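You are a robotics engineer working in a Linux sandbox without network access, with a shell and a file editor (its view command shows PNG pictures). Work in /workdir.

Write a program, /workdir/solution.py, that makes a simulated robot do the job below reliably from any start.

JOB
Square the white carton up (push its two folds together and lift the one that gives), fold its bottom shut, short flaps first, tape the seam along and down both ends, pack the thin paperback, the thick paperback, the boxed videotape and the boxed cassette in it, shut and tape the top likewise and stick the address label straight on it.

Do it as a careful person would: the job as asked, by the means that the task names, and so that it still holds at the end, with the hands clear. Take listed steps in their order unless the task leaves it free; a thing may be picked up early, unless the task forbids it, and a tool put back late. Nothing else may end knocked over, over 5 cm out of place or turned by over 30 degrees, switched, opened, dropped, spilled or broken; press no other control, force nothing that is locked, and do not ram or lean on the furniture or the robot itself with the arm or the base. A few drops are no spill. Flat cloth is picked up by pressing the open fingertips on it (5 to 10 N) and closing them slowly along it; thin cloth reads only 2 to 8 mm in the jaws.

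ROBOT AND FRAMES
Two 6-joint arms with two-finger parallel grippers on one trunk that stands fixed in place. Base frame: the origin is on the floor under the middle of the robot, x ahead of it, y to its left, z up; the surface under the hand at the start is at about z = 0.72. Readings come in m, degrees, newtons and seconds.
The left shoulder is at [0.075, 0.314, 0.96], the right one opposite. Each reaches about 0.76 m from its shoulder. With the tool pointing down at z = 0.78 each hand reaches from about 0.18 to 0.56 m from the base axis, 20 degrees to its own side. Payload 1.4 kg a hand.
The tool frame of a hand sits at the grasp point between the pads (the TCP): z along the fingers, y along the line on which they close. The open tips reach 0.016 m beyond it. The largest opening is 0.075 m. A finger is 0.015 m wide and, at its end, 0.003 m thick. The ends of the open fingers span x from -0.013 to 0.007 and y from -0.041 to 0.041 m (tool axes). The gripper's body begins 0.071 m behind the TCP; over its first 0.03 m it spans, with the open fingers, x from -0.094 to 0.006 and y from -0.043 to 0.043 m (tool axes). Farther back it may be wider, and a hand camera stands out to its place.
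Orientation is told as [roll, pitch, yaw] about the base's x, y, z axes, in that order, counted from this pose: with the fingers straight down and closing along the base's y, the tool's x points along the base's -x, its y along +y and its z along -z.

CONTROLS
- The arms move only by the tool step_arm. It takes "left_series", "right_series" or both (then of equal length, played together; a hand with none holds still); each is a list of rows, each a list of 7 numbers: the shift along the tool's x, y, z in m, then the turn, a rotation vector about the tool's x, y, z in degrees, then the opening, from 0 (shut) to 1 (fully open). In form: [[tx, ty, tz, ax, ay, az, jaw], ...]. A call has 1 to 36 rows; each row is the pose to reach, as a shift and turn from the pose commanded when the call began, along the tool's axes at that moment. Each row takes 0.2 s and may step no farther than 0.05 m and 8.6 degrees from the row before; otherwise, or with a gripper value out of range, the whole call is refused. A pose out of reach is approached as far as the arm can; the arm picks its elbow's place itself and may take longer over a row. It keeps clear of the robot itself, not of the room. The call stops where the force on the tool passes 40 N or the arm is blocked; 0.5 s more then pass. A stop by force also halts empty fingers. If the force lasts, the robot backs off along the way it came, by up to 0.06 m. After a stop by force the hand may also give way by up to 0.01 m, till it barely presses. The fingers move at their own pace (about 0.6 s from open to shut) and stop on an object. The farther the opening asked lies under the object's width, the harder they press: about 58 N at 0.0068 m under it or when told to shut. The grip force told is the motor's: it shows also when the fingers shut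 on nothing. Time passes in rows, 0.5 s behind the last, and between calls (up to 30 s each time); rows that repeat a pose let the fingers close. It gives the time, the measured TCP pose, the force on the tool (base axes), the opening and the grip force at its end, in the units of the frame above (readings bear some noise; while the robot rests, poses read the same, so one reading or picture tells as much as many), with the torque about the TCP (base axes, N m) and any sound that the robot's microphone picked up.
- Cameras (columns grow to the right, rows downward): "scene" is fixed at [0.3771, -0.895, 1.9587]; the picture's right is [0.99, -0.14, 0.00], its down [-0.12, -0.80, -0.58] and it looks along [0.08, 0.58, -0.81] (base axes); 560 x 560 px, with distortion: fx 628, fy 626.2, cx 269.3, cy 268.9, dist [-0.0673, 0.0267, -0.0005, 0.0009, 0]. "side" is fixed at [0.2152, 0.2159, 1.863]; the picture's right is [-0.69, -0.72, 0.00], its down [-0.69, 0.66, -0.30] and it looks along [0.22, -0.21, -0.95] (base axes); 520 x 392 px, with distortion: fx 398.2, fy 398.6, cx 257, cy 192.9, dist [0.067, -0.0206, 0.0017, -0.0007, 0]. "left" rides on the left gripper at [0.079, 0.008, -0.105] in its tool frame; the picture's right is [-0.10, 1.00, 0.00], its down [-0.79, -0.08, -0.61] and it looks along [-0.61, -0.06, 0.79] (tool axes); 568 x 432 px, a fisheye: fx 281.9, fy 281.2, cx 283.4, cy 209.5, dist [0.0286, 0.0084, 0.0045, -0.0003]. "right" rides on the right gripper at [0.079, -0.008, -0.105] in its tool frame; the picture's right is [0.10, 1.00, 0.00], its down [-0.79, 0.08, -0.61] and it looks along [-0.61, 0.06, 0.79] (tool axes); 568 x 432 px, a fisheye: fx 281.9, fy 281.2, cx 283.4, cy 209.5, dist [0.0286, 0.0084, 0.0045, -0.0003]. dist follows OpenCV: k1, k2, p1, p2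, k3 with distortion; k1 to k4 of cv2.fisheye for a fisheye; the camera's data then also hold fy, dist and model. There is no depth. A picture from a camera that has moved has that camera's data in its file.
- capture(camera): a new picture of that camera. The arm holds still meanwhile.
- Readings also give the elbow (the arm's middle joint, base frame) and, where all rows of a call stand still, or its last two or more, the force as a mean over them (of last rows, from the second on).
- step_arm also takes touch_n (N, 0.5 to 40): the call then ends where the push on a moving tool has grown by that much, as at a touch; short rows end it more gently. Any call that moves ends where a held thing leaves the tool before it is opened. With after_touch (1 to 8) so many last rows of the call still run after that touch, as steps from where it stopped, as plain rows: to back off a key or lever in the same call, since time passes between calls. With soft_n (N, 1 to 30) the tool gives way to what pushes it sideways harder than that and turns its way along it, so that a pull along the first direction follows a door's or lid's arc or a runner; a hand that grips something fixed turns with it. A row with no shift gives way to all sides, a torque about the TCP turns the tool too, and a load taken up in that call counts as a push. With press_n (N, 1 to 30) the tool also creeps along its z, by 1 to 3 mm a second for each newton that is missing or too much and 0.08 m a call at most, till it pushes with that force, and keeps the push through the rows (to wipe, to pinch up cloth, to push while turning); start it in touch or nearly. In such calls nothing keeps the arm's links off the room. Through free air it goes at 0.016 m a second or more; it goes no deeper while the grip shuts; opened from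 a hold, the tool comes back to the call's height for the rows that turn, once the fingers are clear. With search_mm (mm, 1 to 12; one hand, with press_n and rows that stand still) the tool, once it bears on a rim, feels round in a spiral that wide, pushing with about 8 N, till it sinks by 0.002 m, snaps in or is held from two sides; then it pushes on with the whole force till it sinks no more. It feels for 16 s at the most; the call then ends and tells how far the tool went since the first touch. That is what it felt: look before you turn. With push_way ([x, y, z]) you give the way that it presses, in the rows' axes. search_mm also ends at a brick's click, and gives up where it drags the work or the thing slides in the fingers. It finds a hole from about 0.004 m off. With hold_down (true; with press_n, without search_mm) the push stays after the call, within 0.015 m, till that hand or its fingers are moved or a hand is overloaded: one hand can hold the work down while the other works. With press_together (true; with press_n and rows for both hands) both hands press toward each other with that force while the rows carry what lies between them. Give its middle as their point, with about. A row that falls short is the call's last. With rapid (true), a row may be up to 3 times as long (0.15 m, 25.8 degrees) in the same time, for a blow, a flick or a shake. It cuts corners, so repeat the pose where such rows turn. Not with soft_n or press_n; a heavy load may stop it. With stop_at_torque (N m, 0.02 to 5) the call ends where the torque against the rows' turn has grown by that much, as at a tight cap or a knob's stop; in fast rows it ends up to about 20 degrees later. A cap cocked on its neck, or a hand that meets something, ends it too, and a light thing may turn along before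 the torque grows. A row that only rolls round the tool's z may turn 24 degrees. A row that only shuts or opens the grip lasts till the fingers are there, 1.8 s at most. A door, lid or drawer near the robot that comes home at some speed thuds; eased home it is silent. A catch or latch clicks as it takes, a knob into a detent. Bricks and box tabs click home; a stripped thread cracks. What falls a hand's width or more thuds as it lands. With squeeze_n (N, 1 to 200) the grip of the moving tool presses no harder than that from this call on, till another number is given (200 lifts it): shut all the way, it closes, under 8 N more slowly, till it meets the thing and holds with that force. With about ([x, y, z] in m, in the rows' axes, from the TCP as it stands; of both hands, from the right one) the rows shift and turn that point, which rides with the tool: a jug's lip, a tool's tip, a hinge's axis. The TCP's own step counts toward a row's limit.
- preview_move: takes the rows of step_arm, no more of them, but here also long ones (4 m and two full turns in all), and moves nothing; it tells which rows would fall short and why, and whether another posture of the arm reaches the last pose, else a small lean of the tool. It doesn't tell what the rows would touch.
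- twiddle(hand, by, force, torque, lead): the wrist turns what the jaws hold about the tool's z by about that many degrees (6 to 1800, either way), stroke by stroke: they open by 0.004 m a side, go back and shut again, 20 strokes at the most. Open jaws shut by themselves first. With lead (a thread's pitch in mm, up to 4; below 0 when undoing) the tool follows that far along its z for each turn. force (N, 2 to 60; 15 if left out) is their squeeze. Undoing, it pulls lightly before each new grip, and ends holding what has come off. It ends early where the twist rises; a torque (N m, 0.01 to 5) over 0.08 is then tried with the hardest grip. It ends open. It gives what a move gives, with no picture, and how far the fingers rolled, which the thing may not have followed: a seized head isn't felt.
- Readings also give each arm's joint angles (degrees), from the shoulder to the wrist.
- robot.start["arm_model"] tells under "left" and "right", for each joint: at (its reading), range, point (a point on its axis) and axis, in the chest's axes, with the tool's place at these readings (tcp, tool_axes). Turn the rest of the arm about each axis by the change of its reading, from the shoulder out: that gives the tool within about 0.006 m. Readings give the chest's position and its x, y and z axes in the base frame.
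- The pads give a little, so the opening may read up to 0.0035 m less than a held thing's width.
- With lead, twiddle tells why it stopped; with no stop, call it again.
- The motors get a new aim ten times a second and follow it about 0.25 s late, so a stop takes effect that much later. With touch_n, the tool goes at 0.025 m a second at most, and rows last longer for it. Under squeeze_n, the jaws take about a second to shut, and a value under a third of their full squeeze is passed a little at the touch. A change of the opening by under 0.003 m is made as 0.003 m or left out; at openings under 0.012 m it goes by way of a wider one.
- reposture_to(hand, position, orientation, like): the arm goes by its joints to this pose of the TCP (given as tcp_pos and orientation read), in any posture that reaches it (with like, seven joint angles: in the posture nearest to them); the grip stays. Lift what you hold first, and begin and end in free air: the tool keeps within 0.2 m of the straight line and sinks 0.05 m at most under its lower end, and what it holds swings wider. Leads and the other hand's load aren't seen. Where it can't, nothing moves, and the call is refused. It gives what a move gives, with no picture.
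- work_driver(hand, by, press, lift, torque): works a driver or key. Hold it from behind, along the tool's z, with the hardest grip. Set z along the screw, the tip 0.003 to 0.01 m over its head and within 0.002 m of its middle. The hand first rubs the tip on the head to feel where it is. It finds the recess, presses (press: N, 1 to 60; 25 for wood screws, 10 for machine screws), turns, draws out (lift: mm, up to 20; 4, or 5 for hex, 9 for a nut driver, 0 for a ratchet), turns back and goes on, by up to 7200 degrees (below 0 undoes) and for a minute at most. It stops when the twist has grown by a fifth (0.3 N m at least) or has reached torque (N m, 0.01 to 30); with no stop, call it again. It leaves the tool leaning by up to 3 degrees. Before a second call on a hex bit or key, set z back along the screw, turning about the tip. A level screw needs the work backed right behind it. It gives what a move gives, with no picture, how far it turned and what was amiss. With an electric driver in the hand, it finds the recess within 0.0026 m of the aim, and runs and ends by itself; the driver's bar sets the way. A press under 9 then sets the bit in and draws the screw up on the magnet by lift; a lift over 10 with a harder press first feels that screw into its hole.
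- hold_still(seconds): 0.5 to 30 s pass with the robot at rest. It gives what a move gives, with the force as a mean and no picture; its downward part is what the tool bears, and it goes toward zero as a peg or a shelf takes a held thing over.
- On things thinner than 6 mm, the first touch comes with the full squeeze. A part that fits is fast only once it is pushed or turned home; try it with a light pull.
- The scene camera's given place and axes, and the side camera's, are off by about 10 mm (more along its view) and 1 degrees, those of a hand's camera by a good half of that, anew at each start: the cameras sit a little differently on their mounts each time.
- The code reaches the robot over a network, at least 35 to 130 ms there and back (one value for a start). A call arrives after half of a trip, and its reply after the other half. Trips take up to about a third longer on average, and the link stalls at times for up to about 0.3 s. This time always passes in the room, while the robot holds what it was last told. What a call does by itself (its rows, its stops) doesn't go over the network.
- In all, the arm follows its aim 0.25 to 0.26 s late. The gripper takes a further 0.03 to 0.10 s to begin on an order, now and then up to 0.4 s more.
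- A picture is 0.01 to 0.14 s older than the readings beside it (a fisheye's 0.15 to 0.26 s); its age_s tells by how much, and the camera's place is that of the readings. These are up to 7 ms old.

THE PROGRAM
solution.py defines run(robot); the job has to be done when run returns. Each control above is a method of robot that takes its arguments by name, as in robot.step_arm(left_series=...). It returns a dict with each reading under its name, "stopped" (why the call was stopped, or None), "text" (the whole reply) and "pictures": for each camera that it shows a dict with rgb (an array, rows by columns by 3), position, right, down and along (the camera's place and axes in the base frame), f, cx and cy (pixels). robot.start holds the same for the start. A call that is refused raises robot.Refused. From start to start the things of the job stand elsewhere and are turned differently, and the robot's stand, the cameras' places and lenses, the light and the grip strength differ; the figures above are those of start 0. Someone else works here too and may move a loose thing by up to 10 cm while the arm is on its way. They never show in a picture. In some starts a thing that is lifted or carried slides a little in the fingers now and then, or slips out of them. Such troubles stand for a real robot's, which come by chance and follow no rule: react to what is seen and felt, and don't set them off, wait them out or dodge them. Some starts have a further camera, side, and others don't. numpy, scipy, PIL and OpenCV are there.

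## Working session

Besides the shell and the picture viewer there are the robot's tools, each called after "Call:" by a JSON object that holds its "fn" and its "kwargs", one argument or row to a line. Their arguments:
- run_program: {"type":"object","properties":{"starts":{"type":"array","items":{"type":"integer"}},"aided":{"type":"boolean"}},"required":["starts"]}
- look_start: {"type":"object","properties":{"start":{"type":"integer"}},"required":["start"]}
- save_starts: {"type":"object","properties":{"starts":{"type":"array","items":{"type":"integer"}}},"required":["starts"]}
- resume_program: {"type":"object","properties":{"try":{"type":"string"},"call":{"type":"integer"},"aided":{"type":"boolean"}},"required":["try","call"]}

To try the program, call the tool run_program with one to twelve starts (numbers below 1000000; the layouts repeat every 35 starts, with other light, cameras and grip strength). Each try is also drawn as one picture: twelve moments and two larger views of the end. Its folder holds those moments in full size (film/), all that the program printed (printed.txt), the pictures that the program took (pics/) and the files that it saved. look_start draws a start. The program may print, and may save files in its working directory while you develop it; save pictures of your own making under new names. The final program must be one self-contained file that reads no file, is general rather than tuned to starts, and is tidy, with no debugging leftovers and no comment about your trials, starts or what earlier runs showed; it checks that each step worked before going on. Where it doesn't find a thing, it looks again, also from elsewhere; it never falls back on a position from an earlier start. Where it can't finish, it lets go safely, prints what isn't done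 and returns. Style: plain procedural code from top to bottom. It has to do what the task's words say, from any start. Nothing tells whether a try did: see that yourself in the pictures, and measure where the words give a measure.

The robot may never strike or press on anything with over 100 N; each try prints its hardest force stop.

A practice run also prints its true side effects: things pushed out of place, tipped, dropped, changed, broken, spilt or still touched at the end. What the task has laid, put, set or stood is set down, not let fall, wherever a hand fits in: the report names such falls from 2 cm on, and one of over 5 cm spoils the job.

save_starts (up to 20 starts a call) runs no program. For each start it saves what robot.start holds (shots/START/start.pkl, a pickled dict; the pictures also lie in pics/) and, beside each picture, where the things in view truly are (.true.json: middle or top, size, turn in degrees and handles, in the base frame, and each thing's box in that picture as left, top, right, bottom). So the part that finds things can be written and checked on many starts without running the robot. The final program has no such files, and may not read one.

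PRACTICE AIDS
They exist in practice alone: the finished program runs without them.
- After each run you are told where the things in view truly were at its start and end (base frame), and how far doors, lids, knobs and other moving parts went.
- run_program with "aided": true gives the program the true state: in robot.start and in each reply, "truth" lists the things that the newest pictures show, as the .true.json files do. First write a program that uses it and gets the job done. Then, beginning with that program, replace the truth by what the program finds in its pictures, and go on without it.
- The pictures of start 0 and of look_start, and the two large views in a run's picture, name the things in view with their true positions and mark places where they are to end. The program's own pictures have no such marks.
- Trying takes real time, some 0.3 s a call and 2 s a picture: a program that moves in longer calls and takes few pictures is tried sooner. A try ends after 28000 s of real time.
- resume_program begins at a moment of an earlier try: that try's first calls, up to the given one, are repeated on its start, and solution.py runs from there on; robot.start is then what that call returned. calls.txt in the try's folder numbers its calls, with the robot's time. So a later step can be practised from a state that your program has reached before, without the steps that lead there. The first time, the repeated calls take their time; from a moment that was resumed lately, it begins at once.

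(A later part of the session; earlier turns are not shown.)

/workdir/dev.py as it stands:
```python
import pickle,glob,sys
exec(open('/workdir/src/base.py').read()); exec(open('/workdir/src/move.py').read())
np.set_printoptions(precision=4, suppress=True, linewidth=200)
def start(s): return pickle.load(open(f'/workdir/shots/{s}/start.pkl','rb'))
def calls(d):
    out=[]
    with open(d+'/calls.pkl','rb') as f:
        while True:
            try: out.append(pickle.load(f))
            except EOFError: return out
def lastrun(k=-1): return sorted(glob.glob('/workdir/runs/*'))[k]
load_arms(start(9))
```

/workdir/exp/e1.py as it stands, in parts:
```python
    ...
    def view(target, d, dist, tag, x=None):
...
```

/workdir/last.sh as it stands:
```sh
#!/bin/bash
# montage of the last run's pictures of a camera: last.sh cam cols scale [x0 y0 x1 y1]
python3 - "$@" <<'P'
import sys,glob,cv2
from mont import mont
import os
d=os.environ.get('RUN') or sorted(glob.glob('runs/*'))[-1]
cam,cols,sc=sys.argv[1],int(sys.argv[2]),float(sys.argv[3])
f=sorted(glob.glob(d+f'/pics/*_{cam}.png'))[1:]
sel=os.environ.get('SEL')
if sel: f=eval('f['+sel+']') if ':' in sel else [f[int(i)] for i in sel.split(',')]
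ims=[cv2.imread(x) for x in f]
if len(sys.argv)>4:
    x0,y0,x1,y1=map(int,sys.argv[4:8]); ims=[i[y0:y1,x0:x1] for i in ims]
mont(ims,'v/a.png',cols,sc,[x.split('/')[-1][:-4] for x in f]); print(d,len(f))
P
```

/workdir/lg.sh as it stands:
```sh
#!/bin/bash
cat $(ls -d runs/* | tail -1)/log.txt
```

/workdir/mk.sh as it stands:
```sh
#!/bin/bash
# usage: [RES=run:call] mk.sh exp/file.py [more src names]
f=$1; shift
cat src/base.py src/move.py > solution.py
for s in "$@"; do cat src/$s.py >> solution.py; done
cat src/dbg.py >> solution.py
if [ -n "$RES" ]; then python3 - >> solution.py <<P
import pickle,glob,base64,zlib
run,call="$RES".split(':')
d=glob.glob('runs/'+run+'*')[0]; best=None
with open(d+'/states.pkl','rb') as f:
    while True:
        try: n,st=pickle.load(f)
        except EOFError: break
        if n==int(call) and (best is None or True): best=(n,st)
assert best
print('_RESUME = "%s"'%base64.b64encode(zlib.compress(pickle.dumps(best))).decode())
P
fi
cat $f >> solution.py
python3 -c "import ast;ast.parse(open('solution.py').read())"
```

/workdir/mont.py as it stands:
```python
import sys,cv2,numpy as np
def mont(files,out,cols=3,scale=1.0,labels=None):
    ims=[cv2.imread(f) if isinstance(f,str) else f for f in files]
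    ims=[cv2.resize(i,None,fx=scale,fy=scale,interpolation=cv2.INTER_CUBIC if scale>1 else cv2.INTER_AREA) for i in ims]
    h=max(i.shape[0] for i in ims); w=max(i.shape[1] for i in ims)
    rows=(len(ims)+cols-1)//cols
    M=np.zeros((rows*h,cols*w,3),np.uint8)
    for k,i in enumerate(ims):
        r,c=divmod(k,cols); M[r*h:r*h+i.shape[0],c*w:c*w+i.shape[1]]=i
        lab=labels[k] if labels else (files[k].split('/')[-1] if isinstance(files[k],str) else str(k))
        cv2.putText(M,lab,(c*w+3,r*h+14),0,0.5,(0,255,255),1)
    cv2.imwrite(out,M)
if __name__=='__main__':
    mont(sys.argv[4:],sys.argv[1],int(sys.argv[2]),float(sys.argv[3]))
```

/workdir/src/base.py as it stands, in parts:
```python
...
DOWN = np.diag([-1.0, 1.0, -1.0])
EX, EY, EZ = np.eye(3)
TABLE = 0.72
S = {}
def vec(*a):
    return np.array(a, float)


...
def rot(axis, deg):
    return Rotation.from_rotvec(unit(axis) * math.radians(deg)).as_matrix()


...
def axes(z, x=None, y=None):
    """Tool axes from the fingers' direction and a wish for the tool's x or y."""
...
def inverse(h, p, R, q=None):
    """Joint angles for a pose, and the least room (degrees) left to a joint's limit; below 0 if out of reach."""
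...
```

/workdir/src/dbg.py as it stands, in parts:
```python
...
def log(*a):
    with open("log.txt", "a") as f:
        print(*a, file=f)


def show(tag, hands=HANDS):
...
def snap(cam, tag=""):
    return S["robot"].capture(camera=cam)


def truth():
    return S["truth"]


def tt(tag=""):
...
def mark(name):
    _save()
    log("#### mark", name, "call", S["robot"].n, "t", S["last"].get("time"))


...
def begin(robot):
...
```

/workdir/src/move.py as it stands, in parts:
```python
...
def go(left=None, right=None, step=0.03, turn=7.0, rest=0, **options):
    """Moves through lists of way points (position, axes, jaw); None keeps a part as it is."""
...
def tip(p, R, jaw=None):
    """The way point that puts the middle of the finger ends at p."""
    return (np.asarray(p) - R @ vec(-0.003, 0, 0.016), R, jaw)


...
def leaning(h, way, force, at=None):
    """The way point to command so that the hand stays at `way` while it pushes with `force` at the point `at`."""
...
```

```bash
cd /workdir; cat > exp/e2.py <<'E'


def run(robot):
    robot = begin(robot)
    c = vec(0.421, 0.087, TABLE); v = EY
    RL, RR = rot(EX, -25) @ DOWN, rot(EX, 5) @ DOWN
    L, B = c + 0.112 * v, c - 0.11 * v
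    arc = lambda a, r=0.152: B + r * (-v * math.cos(math.radians(a)) + EZ * math.sin(math.radians(a)))
    go(right=[tip(arc(a) - 0.02 * EZ, RR) for a in (75, 85, 92)], step=0.02); tt("at 92")
    go(right=[tip(arc(a) - 0.02 * EZ - 0.02 * v, RR) for a in np.linspace(90, 30, 6)], step=0.02); tt("released")
    go(right=tip(arc(30) - 0.13 * v + 0.05 * EZ, RR))
    go(left=tip(L - 0.1 * v + 0.003 * EZ, RL), step=0.015); tt("pushed")
    go(left=[tip(L - 0.07 * v + 0.02 * EZ, RL), tip(L - 0.07 * v + 0.2 * EZ, DOWN, 1)])
    t = truth()["white carton"]
    c = vec(*t["centre"]); c[2] = TABLE
    v = rot(EZ, t["yaw"] + 90) @ EY; u = np.cross(v, EZ)
    B = c - 0.11 * v
    RP = axes(u - EZ * 1.0, y=v)
    H = c - 0.125 * u
    go(left=[tip(H - 0.06 * u + 0.2 * EZ, RP, 1), tip(H - 0.04 * u + 0.04 * EZ, RP), tip(H + 0.01 * EZ, RP)])
    go(left=leaning("left", tip(H + 0.01 * EZ, RP), -12 * EZ), step=0.01); show("pin"); tt()
    snap("scene")
    mark("pinned")
    def at(a, off):
        n = v * math.sin(math.radians(a)) + EZ * math.cos(math.radians(a))
        return tip(arc(a, 0.125) - n * off, rot(u, 25) @ DOWN, 0)
    go(right=at(40, 0.03))
    for top in (105, 120, 135):
        go(right=[at(a, 0.007) for a in np.linspace(60, top, 6)], step=0.02); tt(f"at {top}"); show("", ["right"])
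        snap("scene")
        go(right=[at(a, 0.02) for a in np.linspace(top, 45, 6)], step=0.02); tt("released")
    snap("scene")
    mark("over")
E
RES=014:15 ./mk.sh exp/e2.py
```

```text
(no output)
```

Call:
{"fn": "resume_program", "kwargs": {
  "try": "014_start9",
  "call": 15,
  "aided": true
}}

```text
start 9: the program ran to its end; ended at 60 s after 19 calls; force stops 0; side effects: none; picture: runs/015_start9/film.png
truly, at the start (base frame, m): white carton middle [0.495, 0.045, 0.722], turned -90.0 degrees; thin paperback middle [0.639, 0.417, 0.782], turned -132.0 degrees; white carton inside top [0.437, 0.045, 0.798], turned -90.0 degrees; thick paperback middle [0.601, 0.375, 0.783], turned -132.0 degrees; boxed videotape middle [0.561, 0.331, 0.78], turned -132.0 degrees; boxed cassette middle [0.525, 0.292, 0.763], turned -132.0 degrees; address label middle [0.445, -0.448, 0.803], turned -90.0 degrees; white carton back bottom flap middle [0.393, -0.105, 0.731], turned to 0.0 degrees (shut 90.0, open 0.0); white carton front bottom flap middle [0.393, 0.045, 0.722], turned to 0.0 degrees (shut 90.0, open 0.0); white carton left bottom flap middle [0.397, 0.08, 0.728], turned to 0.0 degrees (shut 90.0, open 0.0); white carton back wall middle [0.494, -0.105, 0.731], turned to 178.0 degrees (shut 90.0, open 0.0); white carton left wall middle [0.495, 0.08, 0.728], turned to 2.0 degrees (shut 90.0, open 0.0); white carton back top flap middle [0.596, -0.105, 0.731], turned to 0.0 degrees (shut 90.0, open 0.0); white carton front top flap middle [0.596, 0.045, 0.722], turned to 0.0 degrees (shut 90.0, open 0.0); white carton left top flap middle [0.592, 0.08, 0.728], turned to 0.0 degrees (shut 90.0, open 0.0); blue tape gun middle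 [0.508, -0.306, 0.757], turned 2.0 degrees
truly, at the end (base frame, m): white carton middle [0.422, 0.037, 0.722], turned -88.0 degrees; thin paperback middle [0.639, 0.417, 0.782], turned -132.0 degrees; white carton inside top [0.365, 0.035, 0.798], turned -88.0 degrees; thick paperback middle [0.601, 0.375, 0.783], turned -132.0 degrees; boxed videotape middle [0.561, 0.331, 0.78], turned -132.0 degrees; boxed cassette middle [0.525, 0.292, 0.763], turned -132.0 degrees; address label middle [0.445, -0.448, 0.803], turned -90.0 degrees; white carton right wall middle [0.427, -0.136, 0.765], turned to 35.2 degrees (shut 90.0, open 0.0); white carton right bottom flap middle [0.33, -0.138, 0.765], turned to -0.0 degrees (shut 90.0, open 0.0); white carton back bottom flap middle [0.324, -0.089, 0.812], turned to 0.0 degrees (shut 90.0, open 0.0); white carton back wall middle [0.426, -0.086, 0.812], turned to 144.8 degrees (shut 90.0, open 0.0); white carton left bottom flap middle [0.324, 0.084, 0.769], turned to 0.0 degrees (shut 90.0, open 0.0); blue tape gun middle [0.508, -0.306, 0.757], turned 2.0 degrees; white carton front bottom flap middle [0.321, 0.034, 0.722], turned to 0.2 degrees (shut 90.0, open 0.0); white carton back top flap middle [0.527, -0.083, 0.812], turned to 0.0 degrees (shut 90.0, open 0.0); taping board middle [0.51, -0.38, 0.724], turned -90.0 degrees
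truly, parts that move: white carton back bottom flap turns from 90 (shut) to 0 (open) degrees: 0 at the start, 0 to 0 on the way, 0 at the end; white carton front bottom flap turns from 90 (shut) to 0 (open) degrees: 0 at the start, 0 to 0.2 on the way, 0.2 at the end; white carton left bottom flap turns from 90 (shut) to 0 (open) degrees: 0 at the start, 0 to 0 on the way, 0 at the end; white carton back wall turns from 90 (shut) to 0 (open) degrees: 178 at the start, 88.5 to 178 on the way, 144.8 at the end; white carton left wall turns from 90 (shut) to 0 (open) degrees: 2 at the start, 2 to 91.5 on the way, 35.2 at the end; white carton back top flap turns from 90 (shut) to 0 (open) degrees: 0 at the start, 0 to 0 on the way, 0 at the end; white carton front top flap turns from 90 (shut) to 0 (open) degrees: 0 at the start, 0 to 0 on the way, 0 at the end; white carton left top flap turns from 90 (shut) to 0 (open) degrees: 0 at the start, 0 to 4.7 on the way, 1.4 at the end
```

```bash
cd /workdir; ./lg.sh; ./last.sh scene 3 1
```

```text
   T at 92 t=28.2: C[0.421, 0.083, 0.723] yaw -90.0 tilt 0; bb=0 bf=0.2 bl=0 tb=0 tf=0 tl=4.7 wb=88.5 wl=91.5
   T released t=31.2: C[0.42, 0.087, 0.722] yaw -91.0 tilt 0; bb=0 bf=0.2 bl=0 tb=0 tf=0 tl=1.4 wb=144.8 wl=35.2
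   T pushed t=34.7: C[0.422, -0.007, 0.723] yaw -90.0 tilt 0; bb=0 bf=0.2 bl=0 tf=0 tl=1.4 wb=151.5 wl=28.5
[pin] t=41.3 
   l p=[ 0.2205 -0.0028  0.8399] err=[-47.  -5. 114.] rerr=[-1. -1.  1.] F=[0.  0.1 1.9] w=0.0746 q=[ 74.  16. 123.  27. 129.  69.]
   r p=[ 0.4182 -0.2879  0.8594] err=[ 0. -2. -3.] rerr=[-0.  0. -1.] F=[ 0.4  0.1 -2. ] w=0.0 q=[-0. 33. 90. 57. 85.  0.]
   T  t=41.3: C[0.422, -0.007, 0.722] yaw -90.0 tilt 0; bb=0 bf=0.2 bl=0 tb=0 wb=151.5 wl=28.5
#### mark pinned call 23 t 41.3
   T at 105 t=44.9: C[0.422, 0.037, 0.722] yaw -88.0 tilt 0; bb=0 bf=0.2 bl=0 tb=0 tf=0 tl=1.4 wb=144.8 wl=35.2
[] t=44.9 
   r p=[ 0.4145 -0.0987  0.8599] err=[-5. -1.  3.] rerr=[0. 0. 1.] F=[-6.  -1.5  0.5] w=0.0 q=[18. 36. 88. 48. 66. 19.]
   T released t=47.8: C[0.422, 0.037, 0.722] yaw -88.0 tilt 0; bb=0 bf=0.2 bl=0 tb=0 wb=144.8 wl=35.2
   T at 120 t=50.9: C[0.422, 0.037, 0.722] yaw -88.0 tilt 0; bb=0 bf=0.2 bl=0 tb=0 tf=0 tl=1.4 wb=144.8 wl=35.2
[] t=50.9 
   r p=[ 0.4145 -0.0676  0.8476] err=[-5. -0.  1.] rerr=[0. 1. 1.] F=[-5.9 -3.   1.5] w=0.0 q=[22. 39. 87. 45. 66. 23.]
   T released t=53.8: C[0.422, 0.037, 0.722] yaw -88.0 tilt 0; bb=0 bf=0.2 bl=0 tb=0 wb=144.8 wl=35.2
   T at 135 t=57.0: C[0.422, 0.037, 0.722] yaw -88.0 tilt 0; bb=0 bf=0.2 bl=0 tb=0 tf=0 tl=1.4 wb=144.8 wl=35.2
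[] t=57.0 
   r p=[ 0.4158 -0.0404  0.8298] err=[-3. -0.  2.] rerr=[0. 1. 1.] F=[-5.5 -2.2  0. ] w=0.0 q=[25. 43. 84. 42. 67. 27.]
   T released t=59.8: C[0.422, 0.037, 0.722] yaw -88.0 tilt 0; bb=0 bf=0.2 bl=0 tb=0 wb=144.8 wl=35.2
#### mark over call 34 t 59.8
runs/015_start9 4
```

View /workdir/v/a.png

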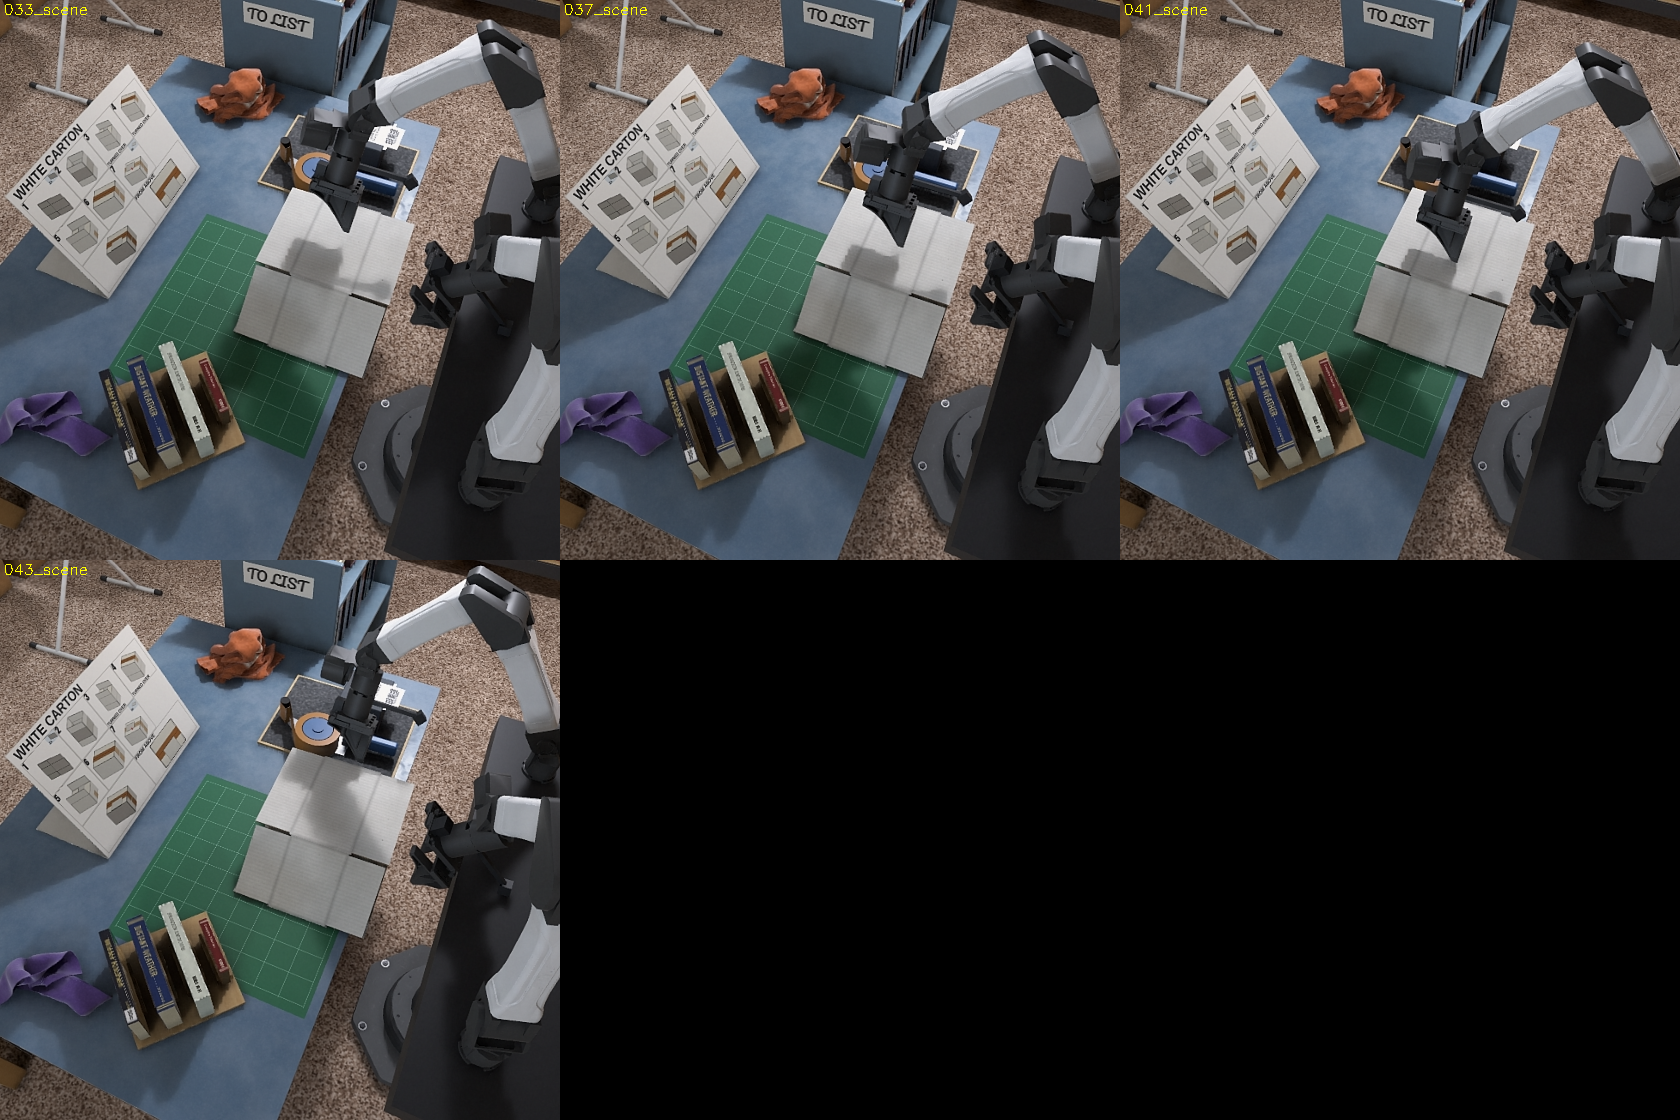

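```bash
cd /workdir; cat > exp/e2.py <<'E'


def run(robot):
    robot = begin(robot)
    c = vec(0.421, 0.087, TABLE); v = EY; u = EX
    RL = rot(EX, -28) @ DOWN
    def arc(a, r=0.155):
        return c - 0.11 * v + 0.0035 * EZ + r * (-v * math.cos(math.radians(a)) + EZ * math.sin(math.radians(a)))
    def on(a, lean, off=0.0, down=0.02):
        R = rot(EX, -lean) @ DOWN
        return tip(arc(a) + R[:, 2] * down + (R[:, 1] * -1) * (0.009 + off), R)
    go(right=[on(70, 5), on(75, 25)], step=0.02); tt("75"); show("")
    c0 = c.copy(); ls, rs = [], []
    for k in np.linspace(0.25, 1, 4):
        c = c0 - 0.11 * k * v
        ls.append(tip(c + 0.118 * v + 0.001 * EZ, RL)); rs.append(on(75 + 10 * k, 25 + 5 * k))
    go(left=ls, right=rs, step=0.015); tt("85"); show("")
    snap("scene")
    go(right=leaning("right", on(88, 30), -6 * EZ + 2 * v)); tt("press"); show("")
    go(left=[tip(c + 0.15 * v + 0.02 * EZ, RL), tip(c + 0.25 * v + 0.2 * EZ, RL)]); tt("left away")
    mark("held")
    go(right=[on(a, 30, -0.006) for a in np.linspace(90, 135, 6)], step=0.02); tt("135"); show("")
    snap("scene")
    go(right=[on(a, 30, 0.01) for a in np.linspace(135, 60, 6)], step=0.02); tt("released")
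    snap("scene")
    mark("over")
E
RES=014:15 ./mk.sh exp/e2.py
```

```text
(no output)
```

Call:
{"fn": "resume_program", "kwargs": {
  "try": "014_start9",
  "call": 15,
  "aided": true
}}

```text
start 9: the program ran to its end; ended at 39 s after 9 calls; force stops 1, the hardest at 40 N; side effects: none; picture: runs/016_start9/film.png
truly, at the start (base frame, m): white carton middle [0.495, 0.045, 0.722], turned -90.0 degrees; thin paperback middle [0.639, 0.417, 0.782], turned -132.0 degrees; white carton inside top [0.437, 0.045, 0.798], turned -90.0 degrees; thick paperback middle [0.601, 0.375, 0.783], turned -132.0 degrees; boxed videotape middle [0.561, 0.331, 0.78], turned -132.0 degrees; boxed cassette middle [0.525, 0.292, 0.763], turned -132.0 degrees; address label middle [0.445, -0.448, 0.803], turned -90.0 degrees; white carton back bottom flap middle [0.393, -0.105, 0.731], turned to 0.0 degrees (shut 90.0, open 0.0); white carton front bottom flap middle [0.393, 0.045, 0.722], turned to 0.0 degrees (shut 90.0, open 0.0); white carton left bottom flap middle [0.397, 0.08, 0.728], turned to 0.0 degrees (shut 90.0, open 0.0); white carton back wall middle [0.494, -0.105, 0.731], turned to 178.0 degrees (shut 90.0, open 0.0); white carton left wall middle [0.495, 0.08, 0.728], turned to 2.0 degrees (shut 90.0, open 0.0); white carton back top flap middle [0.596, -0.105, 0.731], turned to 0.0 degrees (shut 90.0, open 0.0); white carton front top flap middle [0.596, 0.045, 0.722], turned to 0.0 degrees (shut 90.0, open 0.0); white carton left top flap middle [0.592, 0.08, 0.728], turned to 0.0 degrees (shut 90.0, open 0.0); blue tape gun middle [0.508, -0.306, 0.757], turned 2.0 degrees
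truly, at the end (base frame, m): white carton middle [0.424, 0.09, 0.722], turned -92.0 degrees; thin paperback middle [0.639, 0.417, 0.782], turned -132.0 degrees; white carton inside top [0.367, 0.092, 0.798], turned -92.0 degrees; thick paperback middle [0.601, 0.375, 0.783], turned -132.0 degrees; boxed videotape middle [0.561, 0.331, 0.78], turned -132.0 degrees; boxed cassette middle [0.525, 0.292, 0.763], turned -132.0 degrees; address label middle [0.445, -0.448, 0.803], turned -90.0 degrees; blue tape gun middle [0.508, -0.306, 0.757], turned 2.0 degrees; label feeder middle [0.471, -0.448, 0.765], turned -90.0 degrees; taping board middle [0.51, -0.38, 0.724], turned -90.0 degrees; white carton left wall middle [0.426, 0.131, 0.753], turned to 21.1 degrees (shut 90.0, open 0.0); white carton left bottom flap middle [0.328, 0.134, 0.752], turned to 0.1 degrees (shut 90.0, open 0.0); white carton left top flap middle [0.523, 0.127, 0.752], turned to 0.1 degrees (shut 90.0, open 0.0); white carton front bottom flap middle [0.323, 0.094, 0.722], turned to 0.1 degrees (shut 90.0, open 0.0); white carton front top flap middle [0.526, 0.086, 0.722], turned to 0.5 degrees (shut 90.0, open 0.0); white carton right wall middle [0.418, -0.091, 0.749], turned to 21.1 degrees (shut 90.0, open 0.0)
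truly, parts that move: white carton back bottom flap turns from 90 (shut) to 0 (open) degrees: 0 at the start, 0 to 0 on the way, -0 at the end; white carton front bottom flap turns from 90 (shut) to 0 (open) degrees: 0 at the start, 0 to 0.2 on the way, 0.1 at the end; white carton left bottom flap turns from 90 (shut) to 0 (open) degrees: 0 at the start, 0 to 0.1 on the way, 0.1 at the end; white carton back wall turns from 90 (shut) to 0 (open) degrees: 178 at the start, 112.5 to 178 on the way, 158.9 at the end; white carton left wall turns from 90 (shut) to 0 (open) degrees: 2 at the start, 2 to 67.5 on the way, 21.1 at the end; white carton back top flap turns from 90 (shut) to 0 (open) degrees: 0 at the start, 0 to 0 on the way, 0 at the end; white carton front top flap turns from 90 (shut) to 0 (open) degrees: 0 at the start, 0 to 0.5 on the way, 0.5 at the end; white carton left top flap turns from 90 (shut) to 0 (open) degrees: 0 at the start, 0 to 0.1 on the way, 0.1 at the end
```

```bash
cd /workdir; ./lg.sh; ./last.sh scene 3 1
```

```text
   T 75 t=28.5: C[0.42, 0.087, 0.722] yaw -90.0 tilt 0; bb=0 bf=0.2 bl=0 br=-0 tb=0 tl=0 wb=112.5 wl=67.5 wr=67.5
[] t=28.5 
   l p=[0.4136 0.2038 0.7344] err=[-3.  7.  1.] rerr=[ 2.  0. -1.] F=[-5.1  5.   6. ] w=0.0 q=[  4.  48. 100.  31.  66.   4.]
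   r p=[ 0.4178 -0.0864  0.8746] err=[ -0. -13.   1.] rerr=[ 5. -0.  1.] F=[-3.3 -7.1  1.4] w=0.0 q=[ 34.  58.  44.  88. 106.  34.]
   !! call 17 step_arm stopped in row 6 (left hand): the force on the tool passed its limit at 40 N (the readings are from after the stop); the commanded pose is now the mea
   T 85 t=30.2: C[0.419, 0.077, 0.728] yaw -91.0 tilt 3; bb=0 bf=0.2 bl=0 br=-0 tb=0 tl=0 wb=129.3 wl=50.7 wr=50.7
[] t=30.2 stopped in row 6 (left hand): the force on the tool passed its limit a
   l p=[0.4148 0.1923 0.735 ] err=[0. 0. 0.] rerr=[0. 0. 0.] F=[3.4 0.8 2.9] w=0.0 q=[ 8. 48. 98. 32. 70.  7.]
   r p=[ 0.4134 -0.1263  0.8706] err=[0. 0. 0.] rerr=[0. 0. 0.] F=[-5.7 -6.6 -0.3] w=0.0 q=[ 31.  53.  56.  84. 109.  32.]
   T press t=31.1: C[0.422, 0.077, 0.728] yaw -90.0 tilt 3; bb=0 bf=0.2 bl=0 br=-0 tb=0 tl=0 wb=131.4 wl=48.6 wr=48.6
[] t=31.1 
   l p=[0.4147 0.1924 0.735 ] err=[-0.  0.  0.] rerr=[-0. -0.  0.] F=[2.8 2.6 4. ] w=0.0 q=[ 8. 48. 98. 32. 70.  7.]
   r p=[ 0.4203 -0.1307  0.8687] err=[-2.  5. -1.] rerr=[1. 1. 0.] F=[-7.6 -5.4 -0.5] w=0.0 q=[ 31.  55.  54.  85. 112.  35.]
   T left away t=33.7: C[0.424, 0.09, 0.722] yaw -92.0 tilt 0; bb=-0 bl=0.1 br=1.1 tb=0 tl=0.1 wb=158.9 wl=21.1 wr=21.1
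#### mark held call 20 t 33.7
   T 135 t=34.7: C[0.424, 0.09, 0.722] yaw -92.0 tilt 0; bb=-0 bl=0.1 br=1.1 tb=0 tl=0.1 wb=158.9 wl=21.1 wr=21.1
[] t=34.7 
   l p=[0.4174 0.2356 0.9302] err=[-1.  1. -4.] rerr=[ 0.  0. -0.] F=[ 1.2 -0.1 -2.2] w=0.0 q=[-2. 31. 81. 69. 62. -2.]
   r p=[ 0.4171 -0.1297  0.8715] err=[  -1. -102.   40.] rerr=[ 2. -1. -1.] F=[-8.  -5.4 -0.7] w=0.0 q=[ 32.  56.  52.  88. 113.  36.]
   T released t=38.5: C[0.424, 0.09, 0.722] yaw -92.0 tilt 0; bf=0.1 bl=0.1 tf=0.5 tl=0.1 wl=21.1 wr=21.1
#### mark over call 24 t 38.5
runs/016_start9 2
```

```bash
cd /workdir; cat > /tmp/reach.py <<'E'
exec(open('/workdir/dev.py').read())
h='right'; sh=vec(0.075,-0.314,0)
print('tilt (deg, + = fingers pointing away from shoulder) feasible range by radius and height')
for z in (0.74,0.8,0.87,0.94,1.0,1.06,1.12):
    row=[]
    for r in (0.15,0.2,0.25,0.3,0.35,0.4,0.45,0.5,0.55,0.6,0.65,0.7):
        ok=[]
        q=None
        for t in range(-40,121,10):
            R=rot(EY,-t)@DOWN
            qq,room=inverse(h,sh+vec(r,0,z),R,vec(0,30,80,50-t*0.7,90,0))
            if room>1: ok.append(t)
        row.append(f"{min(ok):4d}..{max(ok):<3d}" if ok else '    -    ')
    print(z,' '.join(row))
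print(S['right']['point'],S['right']['tcp'],S['right']['at'])
E
python3 /tmp/reach.py
```

```text
tilt (deg, + = fingers pointing away from shoulder) feasible range by radius and height
0.74  -40..20   -40..30   -40..50   -30..50   -20..60   -10..60     0..70    10..70    20..80    30..90    50..100   60..100
0.8  -40..30   -40..40   -40..50   -30..60   -20..60   -10..70     0..70    10..80    20..90    40..90    50..100   60..110
0.87  -40..50   -40..50   -30..60   -20..70   -10..70     0..80     0..80    20..90    30..90    40..100   50..100   60..120
0.94  -30..60   -20..70   -20..70   -10..80     0..90     0..90    10..90    20..90    30..100   40..100   60..110   70..120
1.0    0..70     0..80     0..80     0..90    10..100   10..100   20..100   30..100   40..100   50..110   60..120   70..120
1.06   20..80    10..90    10..100   10..100   20..110   20..100   30..110   40..110   50..110   60..110   70..120   80..120
1.12   30..80    30..100   30..110   30..120   30..110   30..110   40..110   50..110   60..120   70..120   80..120   90..120
[[ 0.0598 -0.3001  0.9191]
 [ 0.074  -0.286   0.96  ]
 [ 0.1333 -0.2276  1.2105]
 [ 0.312  -0.0512  1.2354]
 [ 0.3405 -0.0231  1.1617]
 [ 0.3124 -0.0505  1.1261]] [ 0.2684 -0.0495  0.9951] [44.64 18.4  79.69 81.49 89.55 44.05]
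```

```bash
cd /workdir; cat > exp/e3.py <<'E'


def run(robot):
    robot = begin(robot)
    g = truth()["blue tape gun"]; c = vec(*g["centre"]); hd = vec(*g["handles"][0])
    for p, R in (([0.52, -0.31, 0.83], rot(EY, -20) @ DOWN), ([0.62, -0.31, 0.82], rot(EY, -35) @ DOWN),
                 ([0.62, -0.24, 0.82], rot(EZ, -40) @ rot(EY, -45) @ DOWN), ([0.62, -0.40, 0.83], rot(EZ, 40) @ rot(EY, -45) @ DOWN)):
        go(right=[(vec(*p) + 0.05 * EZ, R, 1), (vec(*p), R)], rest=2); show("look", ["right"])
        snap("right")
    go(right=[(hd + [0.03, 0, 0.12], DOWN), (hd + [0.03, 0, 0.06], DOWN)], rest=2); snap("right")
    mark("above")
    go(right=[(hd + [0.03, 0, -0.006], DOWN)], rest=1, step=0.015); show("down", ["right"])
    go(right=(None, None, 0), rest=4); show("shut", ["right"]); snap("right")
    log(robot.hold_still(seconds=1)["right_wrist_force"])
    go(right=[(hd + [0.03, 0, 0.15], DOWN)], rest=1, step=0.015); show("up", ["right"]); snap("right"); log(truth()["blue tape gun"])
    log(robot.hold_still(seconds=1)["right_wrist_force"])
    mark("lifted")
    snap("scene")
E
./mk.sh exp/e3.py
```

```text
(no output)
```

Call:
{"fn": "run_program", "kwargs": {
  "starts": [9],
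  "aided": true
}}

```text
start 9: the program ran to its end; ended at 26 s after 18 calls; force stops 0; side effects: post gun is still touched; picture: runs/017_start9/film.png
truly, at the start (base frame, m): white carton middle [0.495, 0.045, 0.722], turned -90.0 degrees; thin paperback middle [0.639, 0.417, 0.782], turned -132.0 degrees; white carton inside top [0.437, 0.045, 0.798], turned -90.0 degrees; thick paperback middle [0.601, 0.375, 0.783], turned -132.0 degrees; boxed videotape middle [0.561, 0.331, 0.78], turned -132.0 degrees; boxed cassette middle [0.525, 0.292, 0.763], turned -132.0 degrees; address label middle [0.445, -0.448, 0.803], turned -90.0 degrees; white carton back bottom flap middle [0.393, -0.105, 0.731], turned to 0.0 degrees (shut 90.0, open 0.0); white carton front bottom flap middle [0.393, 0.045, 0.722], turned to 0.0 degrees (shut 90.0, open 0.0); white carton left bottom flap middle [0.397, 0.08, 0.728], turned to 0.0 degrees (shut 90.0, open 0.0); white carton back wall middle [0.494, -0.105, 0.731], turned to 178.0 degrees (shut 90.0, open 0.0); white carton left wall middle [0.495, 0.08, 0.728], turned to 2.0 degrees (shut 90.0, open 0.0); white carton back top flap middle [0.596, -0.105, 0.731], turned to 0.0 degrees (shut 90.0, open 0.0); white carton front top flap middle [0.596, 0.045, 0.722], turned to 0.0 degrees (shut 90.0, open 0.0); white carton left top flap middle [0.592, 0.08, 0.728], turned to 0.0 degrees (shut 90.0, open 0.0); blue tape gun middle [0.508, -0.306, 0.757], turned 2.0 degrees
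truly, at the end (base frame, m): white carton middle [0.495, 0.045, 0.722], turned -90.0 degrees; thin paperback middle [0.639, 0.417, 0.782], turned -132.0 degrees; white carton inside top [0.437, 0.045, 0.798], turned -90.0 degrees; thick paperback middle [0.601, 0.375, 0.783], turned -132.0 degrees; boxed videotape middle [0.561, 0.331, 0.78], turned -132.0 degrees; boxed cassette middle [0.525, 0.292, 0.763], turned -132.0 degrees; address label middle [0.445, -0.448, 0.803], turned -90.0 degrees; blue tape gun middle [0.504, -0.309, 0.903], turned 2.0 degrees; label feeder middle [0.471, -0.448, 0.765], turned -90.0 degrees; taping board middle [0.51, -0.38, 0.724], turned -90.0 degrees; white carton right bottom flap middle [0.397, -0.14, 0.724], turned to -0.0 degrees (shut 90.0, open 0.0); white carton right wall middle [0.494, -0.14, 0.724], turned to 2.0 degrees (shut 90.0, open 0.0); white carton back bottom flap middle [0.393, -0.105, 0.731], turned to 0.0 degrees (shut 90.0, open 0.0); white carton back wall middle [0.494, -0.105, 0.731], turned to 178.0 degrees (shut 90.0, open 0.0); white carton back top flap middle [0.596, -0.105, 0.731], turned to 0.0 degrees (shut 90.0, open 0.0); white carton front bottom flap middle [0.393, 0.045, 0.722], turned to 0.0 degrees (shut 90.0, open 0.0)
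truly, parts that move: white carton back bottom flap turns from 90 (shut) to 0 (open) degrees: 0 at the start, 0 to 0 on the way, 0 at the end; white carton front bottom flap turns from 90 (shut) to 0 (open) degrees: 0 at the start, 0 to 0 on the way, 0 at the end; white carton left bottom flap turns from 90 (shut) to 0 (open) degrees: 0 at the start, 0 to 0 on the way, 0 at the end; white carton back wall turns from 90 (shut) to 0 (open) degrees: 178 at the start, 178 to 178 on the way, 178 at the end; white carton left wall turns from 90 (shut) to 0 (open) degrees: 2 at the start, 2 to 2 on the way, 2 at the end; white carton back top flap turns from 90 (shut) to 0 (open) degrees: 0 at the start, 0 to 0 on the way, 0 at the end; white carton front top flap turns from 90 (shut) to 0 (open) degrees: 0 at the start, 0 to 0 on the way, 0 at the end; white carton left top flap turns from 90 (shut) to 0 (open) degrees: 0 at the start, 0 to 0 on the way, 0 at the end
```

```bash
cd /workdir; ./lg.sh; ./last.sh right 3 1.1
```

```text
[look] t=4.0 
   r p=[ 0.5186 -0.3107  0.8323] err=[-1. -1.  2.] rerr=[-0.  0. -1.] F=[ 0.5 -0.1  1.8] w=0.0749 q=[-1. 39. 87. 35. 90. -1.]
[look] t=6.3 
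   r p=[ 0.6191 -0.3112  0.8219] err=[-1. -1.  2.] rerr=[-0.  0. -1.] F=[-0.4 -0.8  2.2] w=0.0749 q=[-1. 50. 74. 22. 90. -1.]
[look] t=8.9 
   r p=[ 0.6187 -0.2393  0.8217] err=[-1.  1.  2.] rerr=[-0.  1.  1.] F=[-1.  -1.2  1.6] w=0.0749 q=[ 13.  53.  70.  26. 124.  43.]
[look] t=12.8 
   r p=[ 0.6191 -0.4001  0.8317] err=[-1. -0.  2.] rerr=[-0.  1. -1.] F=[-7.4  3.3  0.4] w=0.0749 q=[-17.  56.  62.  34.  54. -47.]
#### mark above call 10 t 16.0
[down] t=17.9 
   r p=[ 0.4445 -0.3257  0.7564] err=[-1.  1.  5.] rerr=[0. 1. 0.] F=[0.6 1.5 8. ] w=0.0746 q=[-3. 49. 88. 44. 90. -4.]
[shut] t=19.9 
   r p=[ 0.4462 -0.3272  0.7534] err=[ 0. -0.  2.] rerr=[ 0.  0. -0.] F=[-6.3  0.5  4.7] w=0.0218 q=[-4. 50. 87. 44. 90. -4.]
[-6.6, 1.7, 4.5]
[up] t=24.5 
   r p=[ 0.442  -0.3271  0.9022] err=[-4. -0. -5.] rerr=[ 0.  2. -0.] F=[-1.1 -0.3 -7.2] w=0.0218 q=[-4. 38. 72. 72. 90. -4.]
{'name': 'blue tape gun', 'centre': [0.504, -0.309, 0.902], 'size': [0.307, 0.125, 0.058], 'yaw': 2.0, 'tilt': 2, 'foot_top_z': [0.867, 0.937], 'handles': [[0.411, -0.329, 0.904]], 'fresh': True}
[4.1, -0.8, -5.8]
#### mark lifted call 17 t 24.5
runs/017_start9 7
```

View /workdir/v/a.png

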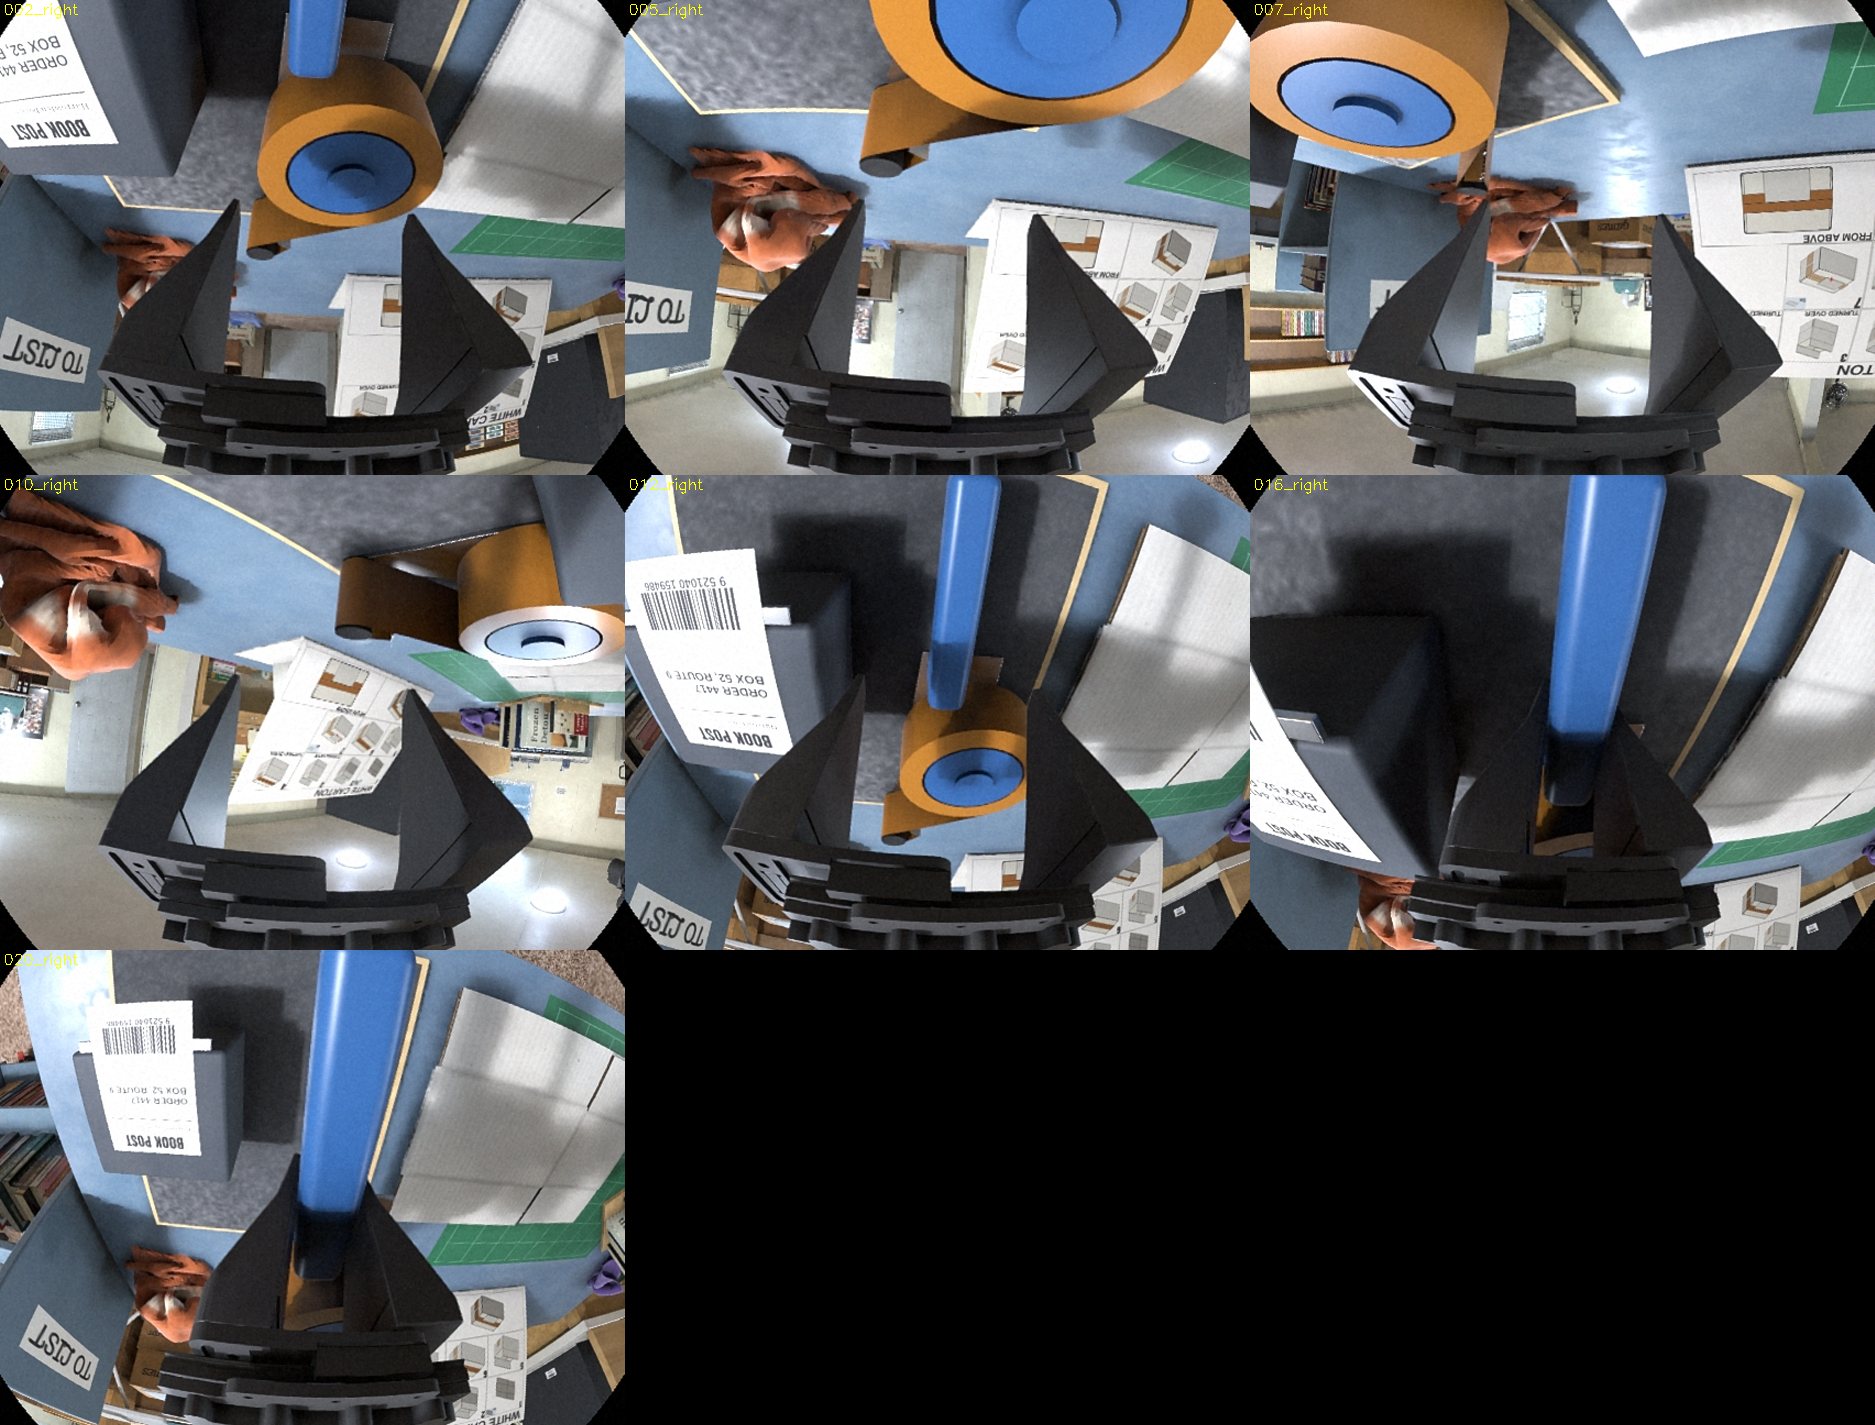

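```bash
cd /workdir; python3 - <<'P'
import pickle
d=pickle.load(open('runs/017_start9/cap_0002_right.pkl','rb'))
p=d['r']['pictures']['right']; print({k:v for k,v in p.items() if k!='rgb'}); print(d['r'].keys())
s=pickle.load(open('shots/9/start.pkl','rb'))
print({k:v for k,v in s['pictures']['scene'].items() if k!='rgb'})
P
ls runs/017_start9
cat > src/cam.py <<'E'


# ---------------------------------------------------------------- cameras

def camera(pic):
    """A picture with its lens and its place."""
    return dict(rgb=np.asarray(pic["rgb"]), at=np.array(pic["position"], float),
                R=np.column_stack([pic["right"], pic["down"], pic["along"]]).astype(float),
                f=vec(pic["f"], pic.get("fy", pic["f"])), c=vec(pic["cx"], pic["cy"]),
                dist=np.array(pic.get("dist", [0] * 5), float), fisheye="fish" in str(pic.get("model", "")))


def project(cam, points):
    """Pixels of points in the base frame; far outside the picture for what the lens cannot see."""
    P = (np.asarray(points, float) - cam["at"]) @ cam["R"]
    side = np.maximum(np.hypot(P[..., 0], P[..., 1]), 1e-9)
    k = cam["dist"]
    if cam["fisheye"]:
        a = np.arctan2(side, P[..., 2])
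        s = a * a
        xy = P[..., :2] * (a * (1 + s * (k[0] + s * (k[1] + s * (k[2] + s * k[3])))) / side)[..., None]
        seen = a < 1.15
    else:
        x, y = (P[..., i] / np.maximum(P[..., 2], 1e-6) for i in (0, 1))
        s = np.minimum(x * x + y * y, 4.0)
        g = 1 + s * (k[0] + s * (k[1] + s * k[4]))
        xy = np.stack([x * g + 2 * k[2] * x * y + k[3] * (s + 2 * x * x), y * g + k[2] * (s + 2 * y * y) + 2 * k[3] * x * y], -1)
        seen = side < 1.1 * P[..., 2]
    return np.where(seen[..., None], xy * cam["f"] + cam["c"], -1e4)


def rays(cam, pixels):
    """Directions in the base frame of the lines of sight through pixels."""
    K = np.array([[cam["f"][0], 0, cam["c"][0]], [0, cam["f"][1], cam["c"][1]], [0, 0, 1]])
    px = np.asarray(pixels, float).reshape(-1, 1, 2)
    xy = (cv2.fisheye.undistortPoints(px, K, cam["dist"][:4]) if cam["fisheye"] else cv2.undistortPoints(px, K, cam["dist"]))[:, 0]
    d = np.c_[xy, np.ones(len(xy))] @ cam["R"].T
    return d / np.linalg.norm(d, axis=1, keepdims=True)


def on_plane(cam, pixels, z):
    d = rays(cam, pixels)
    return cam["at"] + d * ((z - cam["at"][2]) / d[:, 2])[:, None]


def sample(cam, points, image=None):
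    """The picture's colours at a grid of points, and where they are in view."""
    image = cam["rgb"] if image is None else image
    px = project(cam, points).astype(np.float32)
    inside = (px[..., 0] > 0) & (px[..., 1] > 0) & (px[..., 0] < image.shape[1] - 1) & (px[..., 1] < image.shape[0] - 1)
    return cv2.remap(image, px[..., 0], px[..., 1], cv2.INTER_LINEAR), inside


def grid(origin, across, down, shape):
    """Points of a flat grid: origin + column * across + row * down."""
    rows, cols = np.mgrid[:shape[0], :shape[1]]
    return np.asarray(origin) + cols[..., None] * np.asarray(across) + rows[..., None] * np.asarray(down)
E
cat >> dev.py <<'E'
exec(open('/workdir/src/cam.py').read())
from mont import mont
def caps(run=None,cam=''):
    run=glob.glob('/workdir/runs/'+run+'*')[0] if run else lastrun()
    out=[]
    for f in sorted(glob.glob(run+f'/cap_*{cam}.pkl')):
        d=pickle.load(open(f,'rb')); (n,p),=d['r']['pictures'].items()
        c=camera(p); c.update(name=n,state=d['state'],truth={t['name']:t for t in d['r'].get('truth') or []},file=f); out.append(c)
    return out
def bgr(i): return np.ascontiguousarray(i[...,::-1])
E
cat > /tmp/g.py <<'E'
exec(open('/workdir/dev.py').read())
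C=caps('017','right')
ims=[]
for k,z in ((0,0.782),(1,0.782),(4,0.782),(3,0.782),(3,0.731),(2,0.731)):
    G=grid([0.33,-0.22,z],[0.0005,0,0],[0,-0.0005,0],(320,720))
    im,_=sample(C[k],G); im=bgr(im)
    for x in np.arange(0.34,0.69,0.02): cv2.putText(im,f'{x*100:.0f}',(int((x-0.33)/0.0005)-8,315),0,0.4,(0,255,0),1); cv2.line(im,(round((x-0.33)/0.0005),290),(round((x-0.33)/0.0005),300),(0,255,0))
    for y in np.arange(-0.24,-0.37,-0.02): cv2.putText(im,f'{y*100:.0f}',(690,int((-0.22-y)/0.0005)+4),0,0.4,(0,255,0),1)
    ims.append(im)
mont(ims,'v/a.png',2,1.2)
E
python3 /tmp/g.py
```

```text
{'position': array([ 0.4089, -0.3171,  0.904 ]), 'right': array([-0.0796,  0.9961, -0.0357]), 'down': array([0.5349, 0.0729, 0.8417]), 'along': array([ 0.8412,  0.0479, -0.5387]), 'f': 281.9, 'cx': 283.4, 'cy': 209.5, 'fy': 281.2, 'dist': array([ 0.0286,  0.0084,  0.0045, -0.0003]), 'model': 'fisheye', 'age_s': 0.25}
dict_keys(['stopped', 'text', 'taken', 'truth', 'pictures'])
{'position': array([0.2929, 0.583 , 1.7099]), 'right': array([-0.9142, -0.4053,  0.    ]), 'down': array([-0.339 ,  0.7646, -0.5482]), 'along': array([ 0.2222, -0.5011, -0.8363]), 'f': 551.7, 'cx': 269.3, 'cy': 268.9, 'fy': 550.1, 'dist': array([-0.0673,  0.0267, -0.0005,  0.0009,  0.    ]), 'model': 'radial', 'age_s': 0.048}
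calls.txt
cap_0002_right.pkl
cap_0004_right.pkl
cap_0006_right.pkl
cap_0008_right.pkl
cap_0010_right.pkl
cap_0013_right.pkl
cap_0016_right.pkl
cap_0018_scene.pkl
film
film.png
log.txt
pics
printed.txt
solution.py
states.pkl
```

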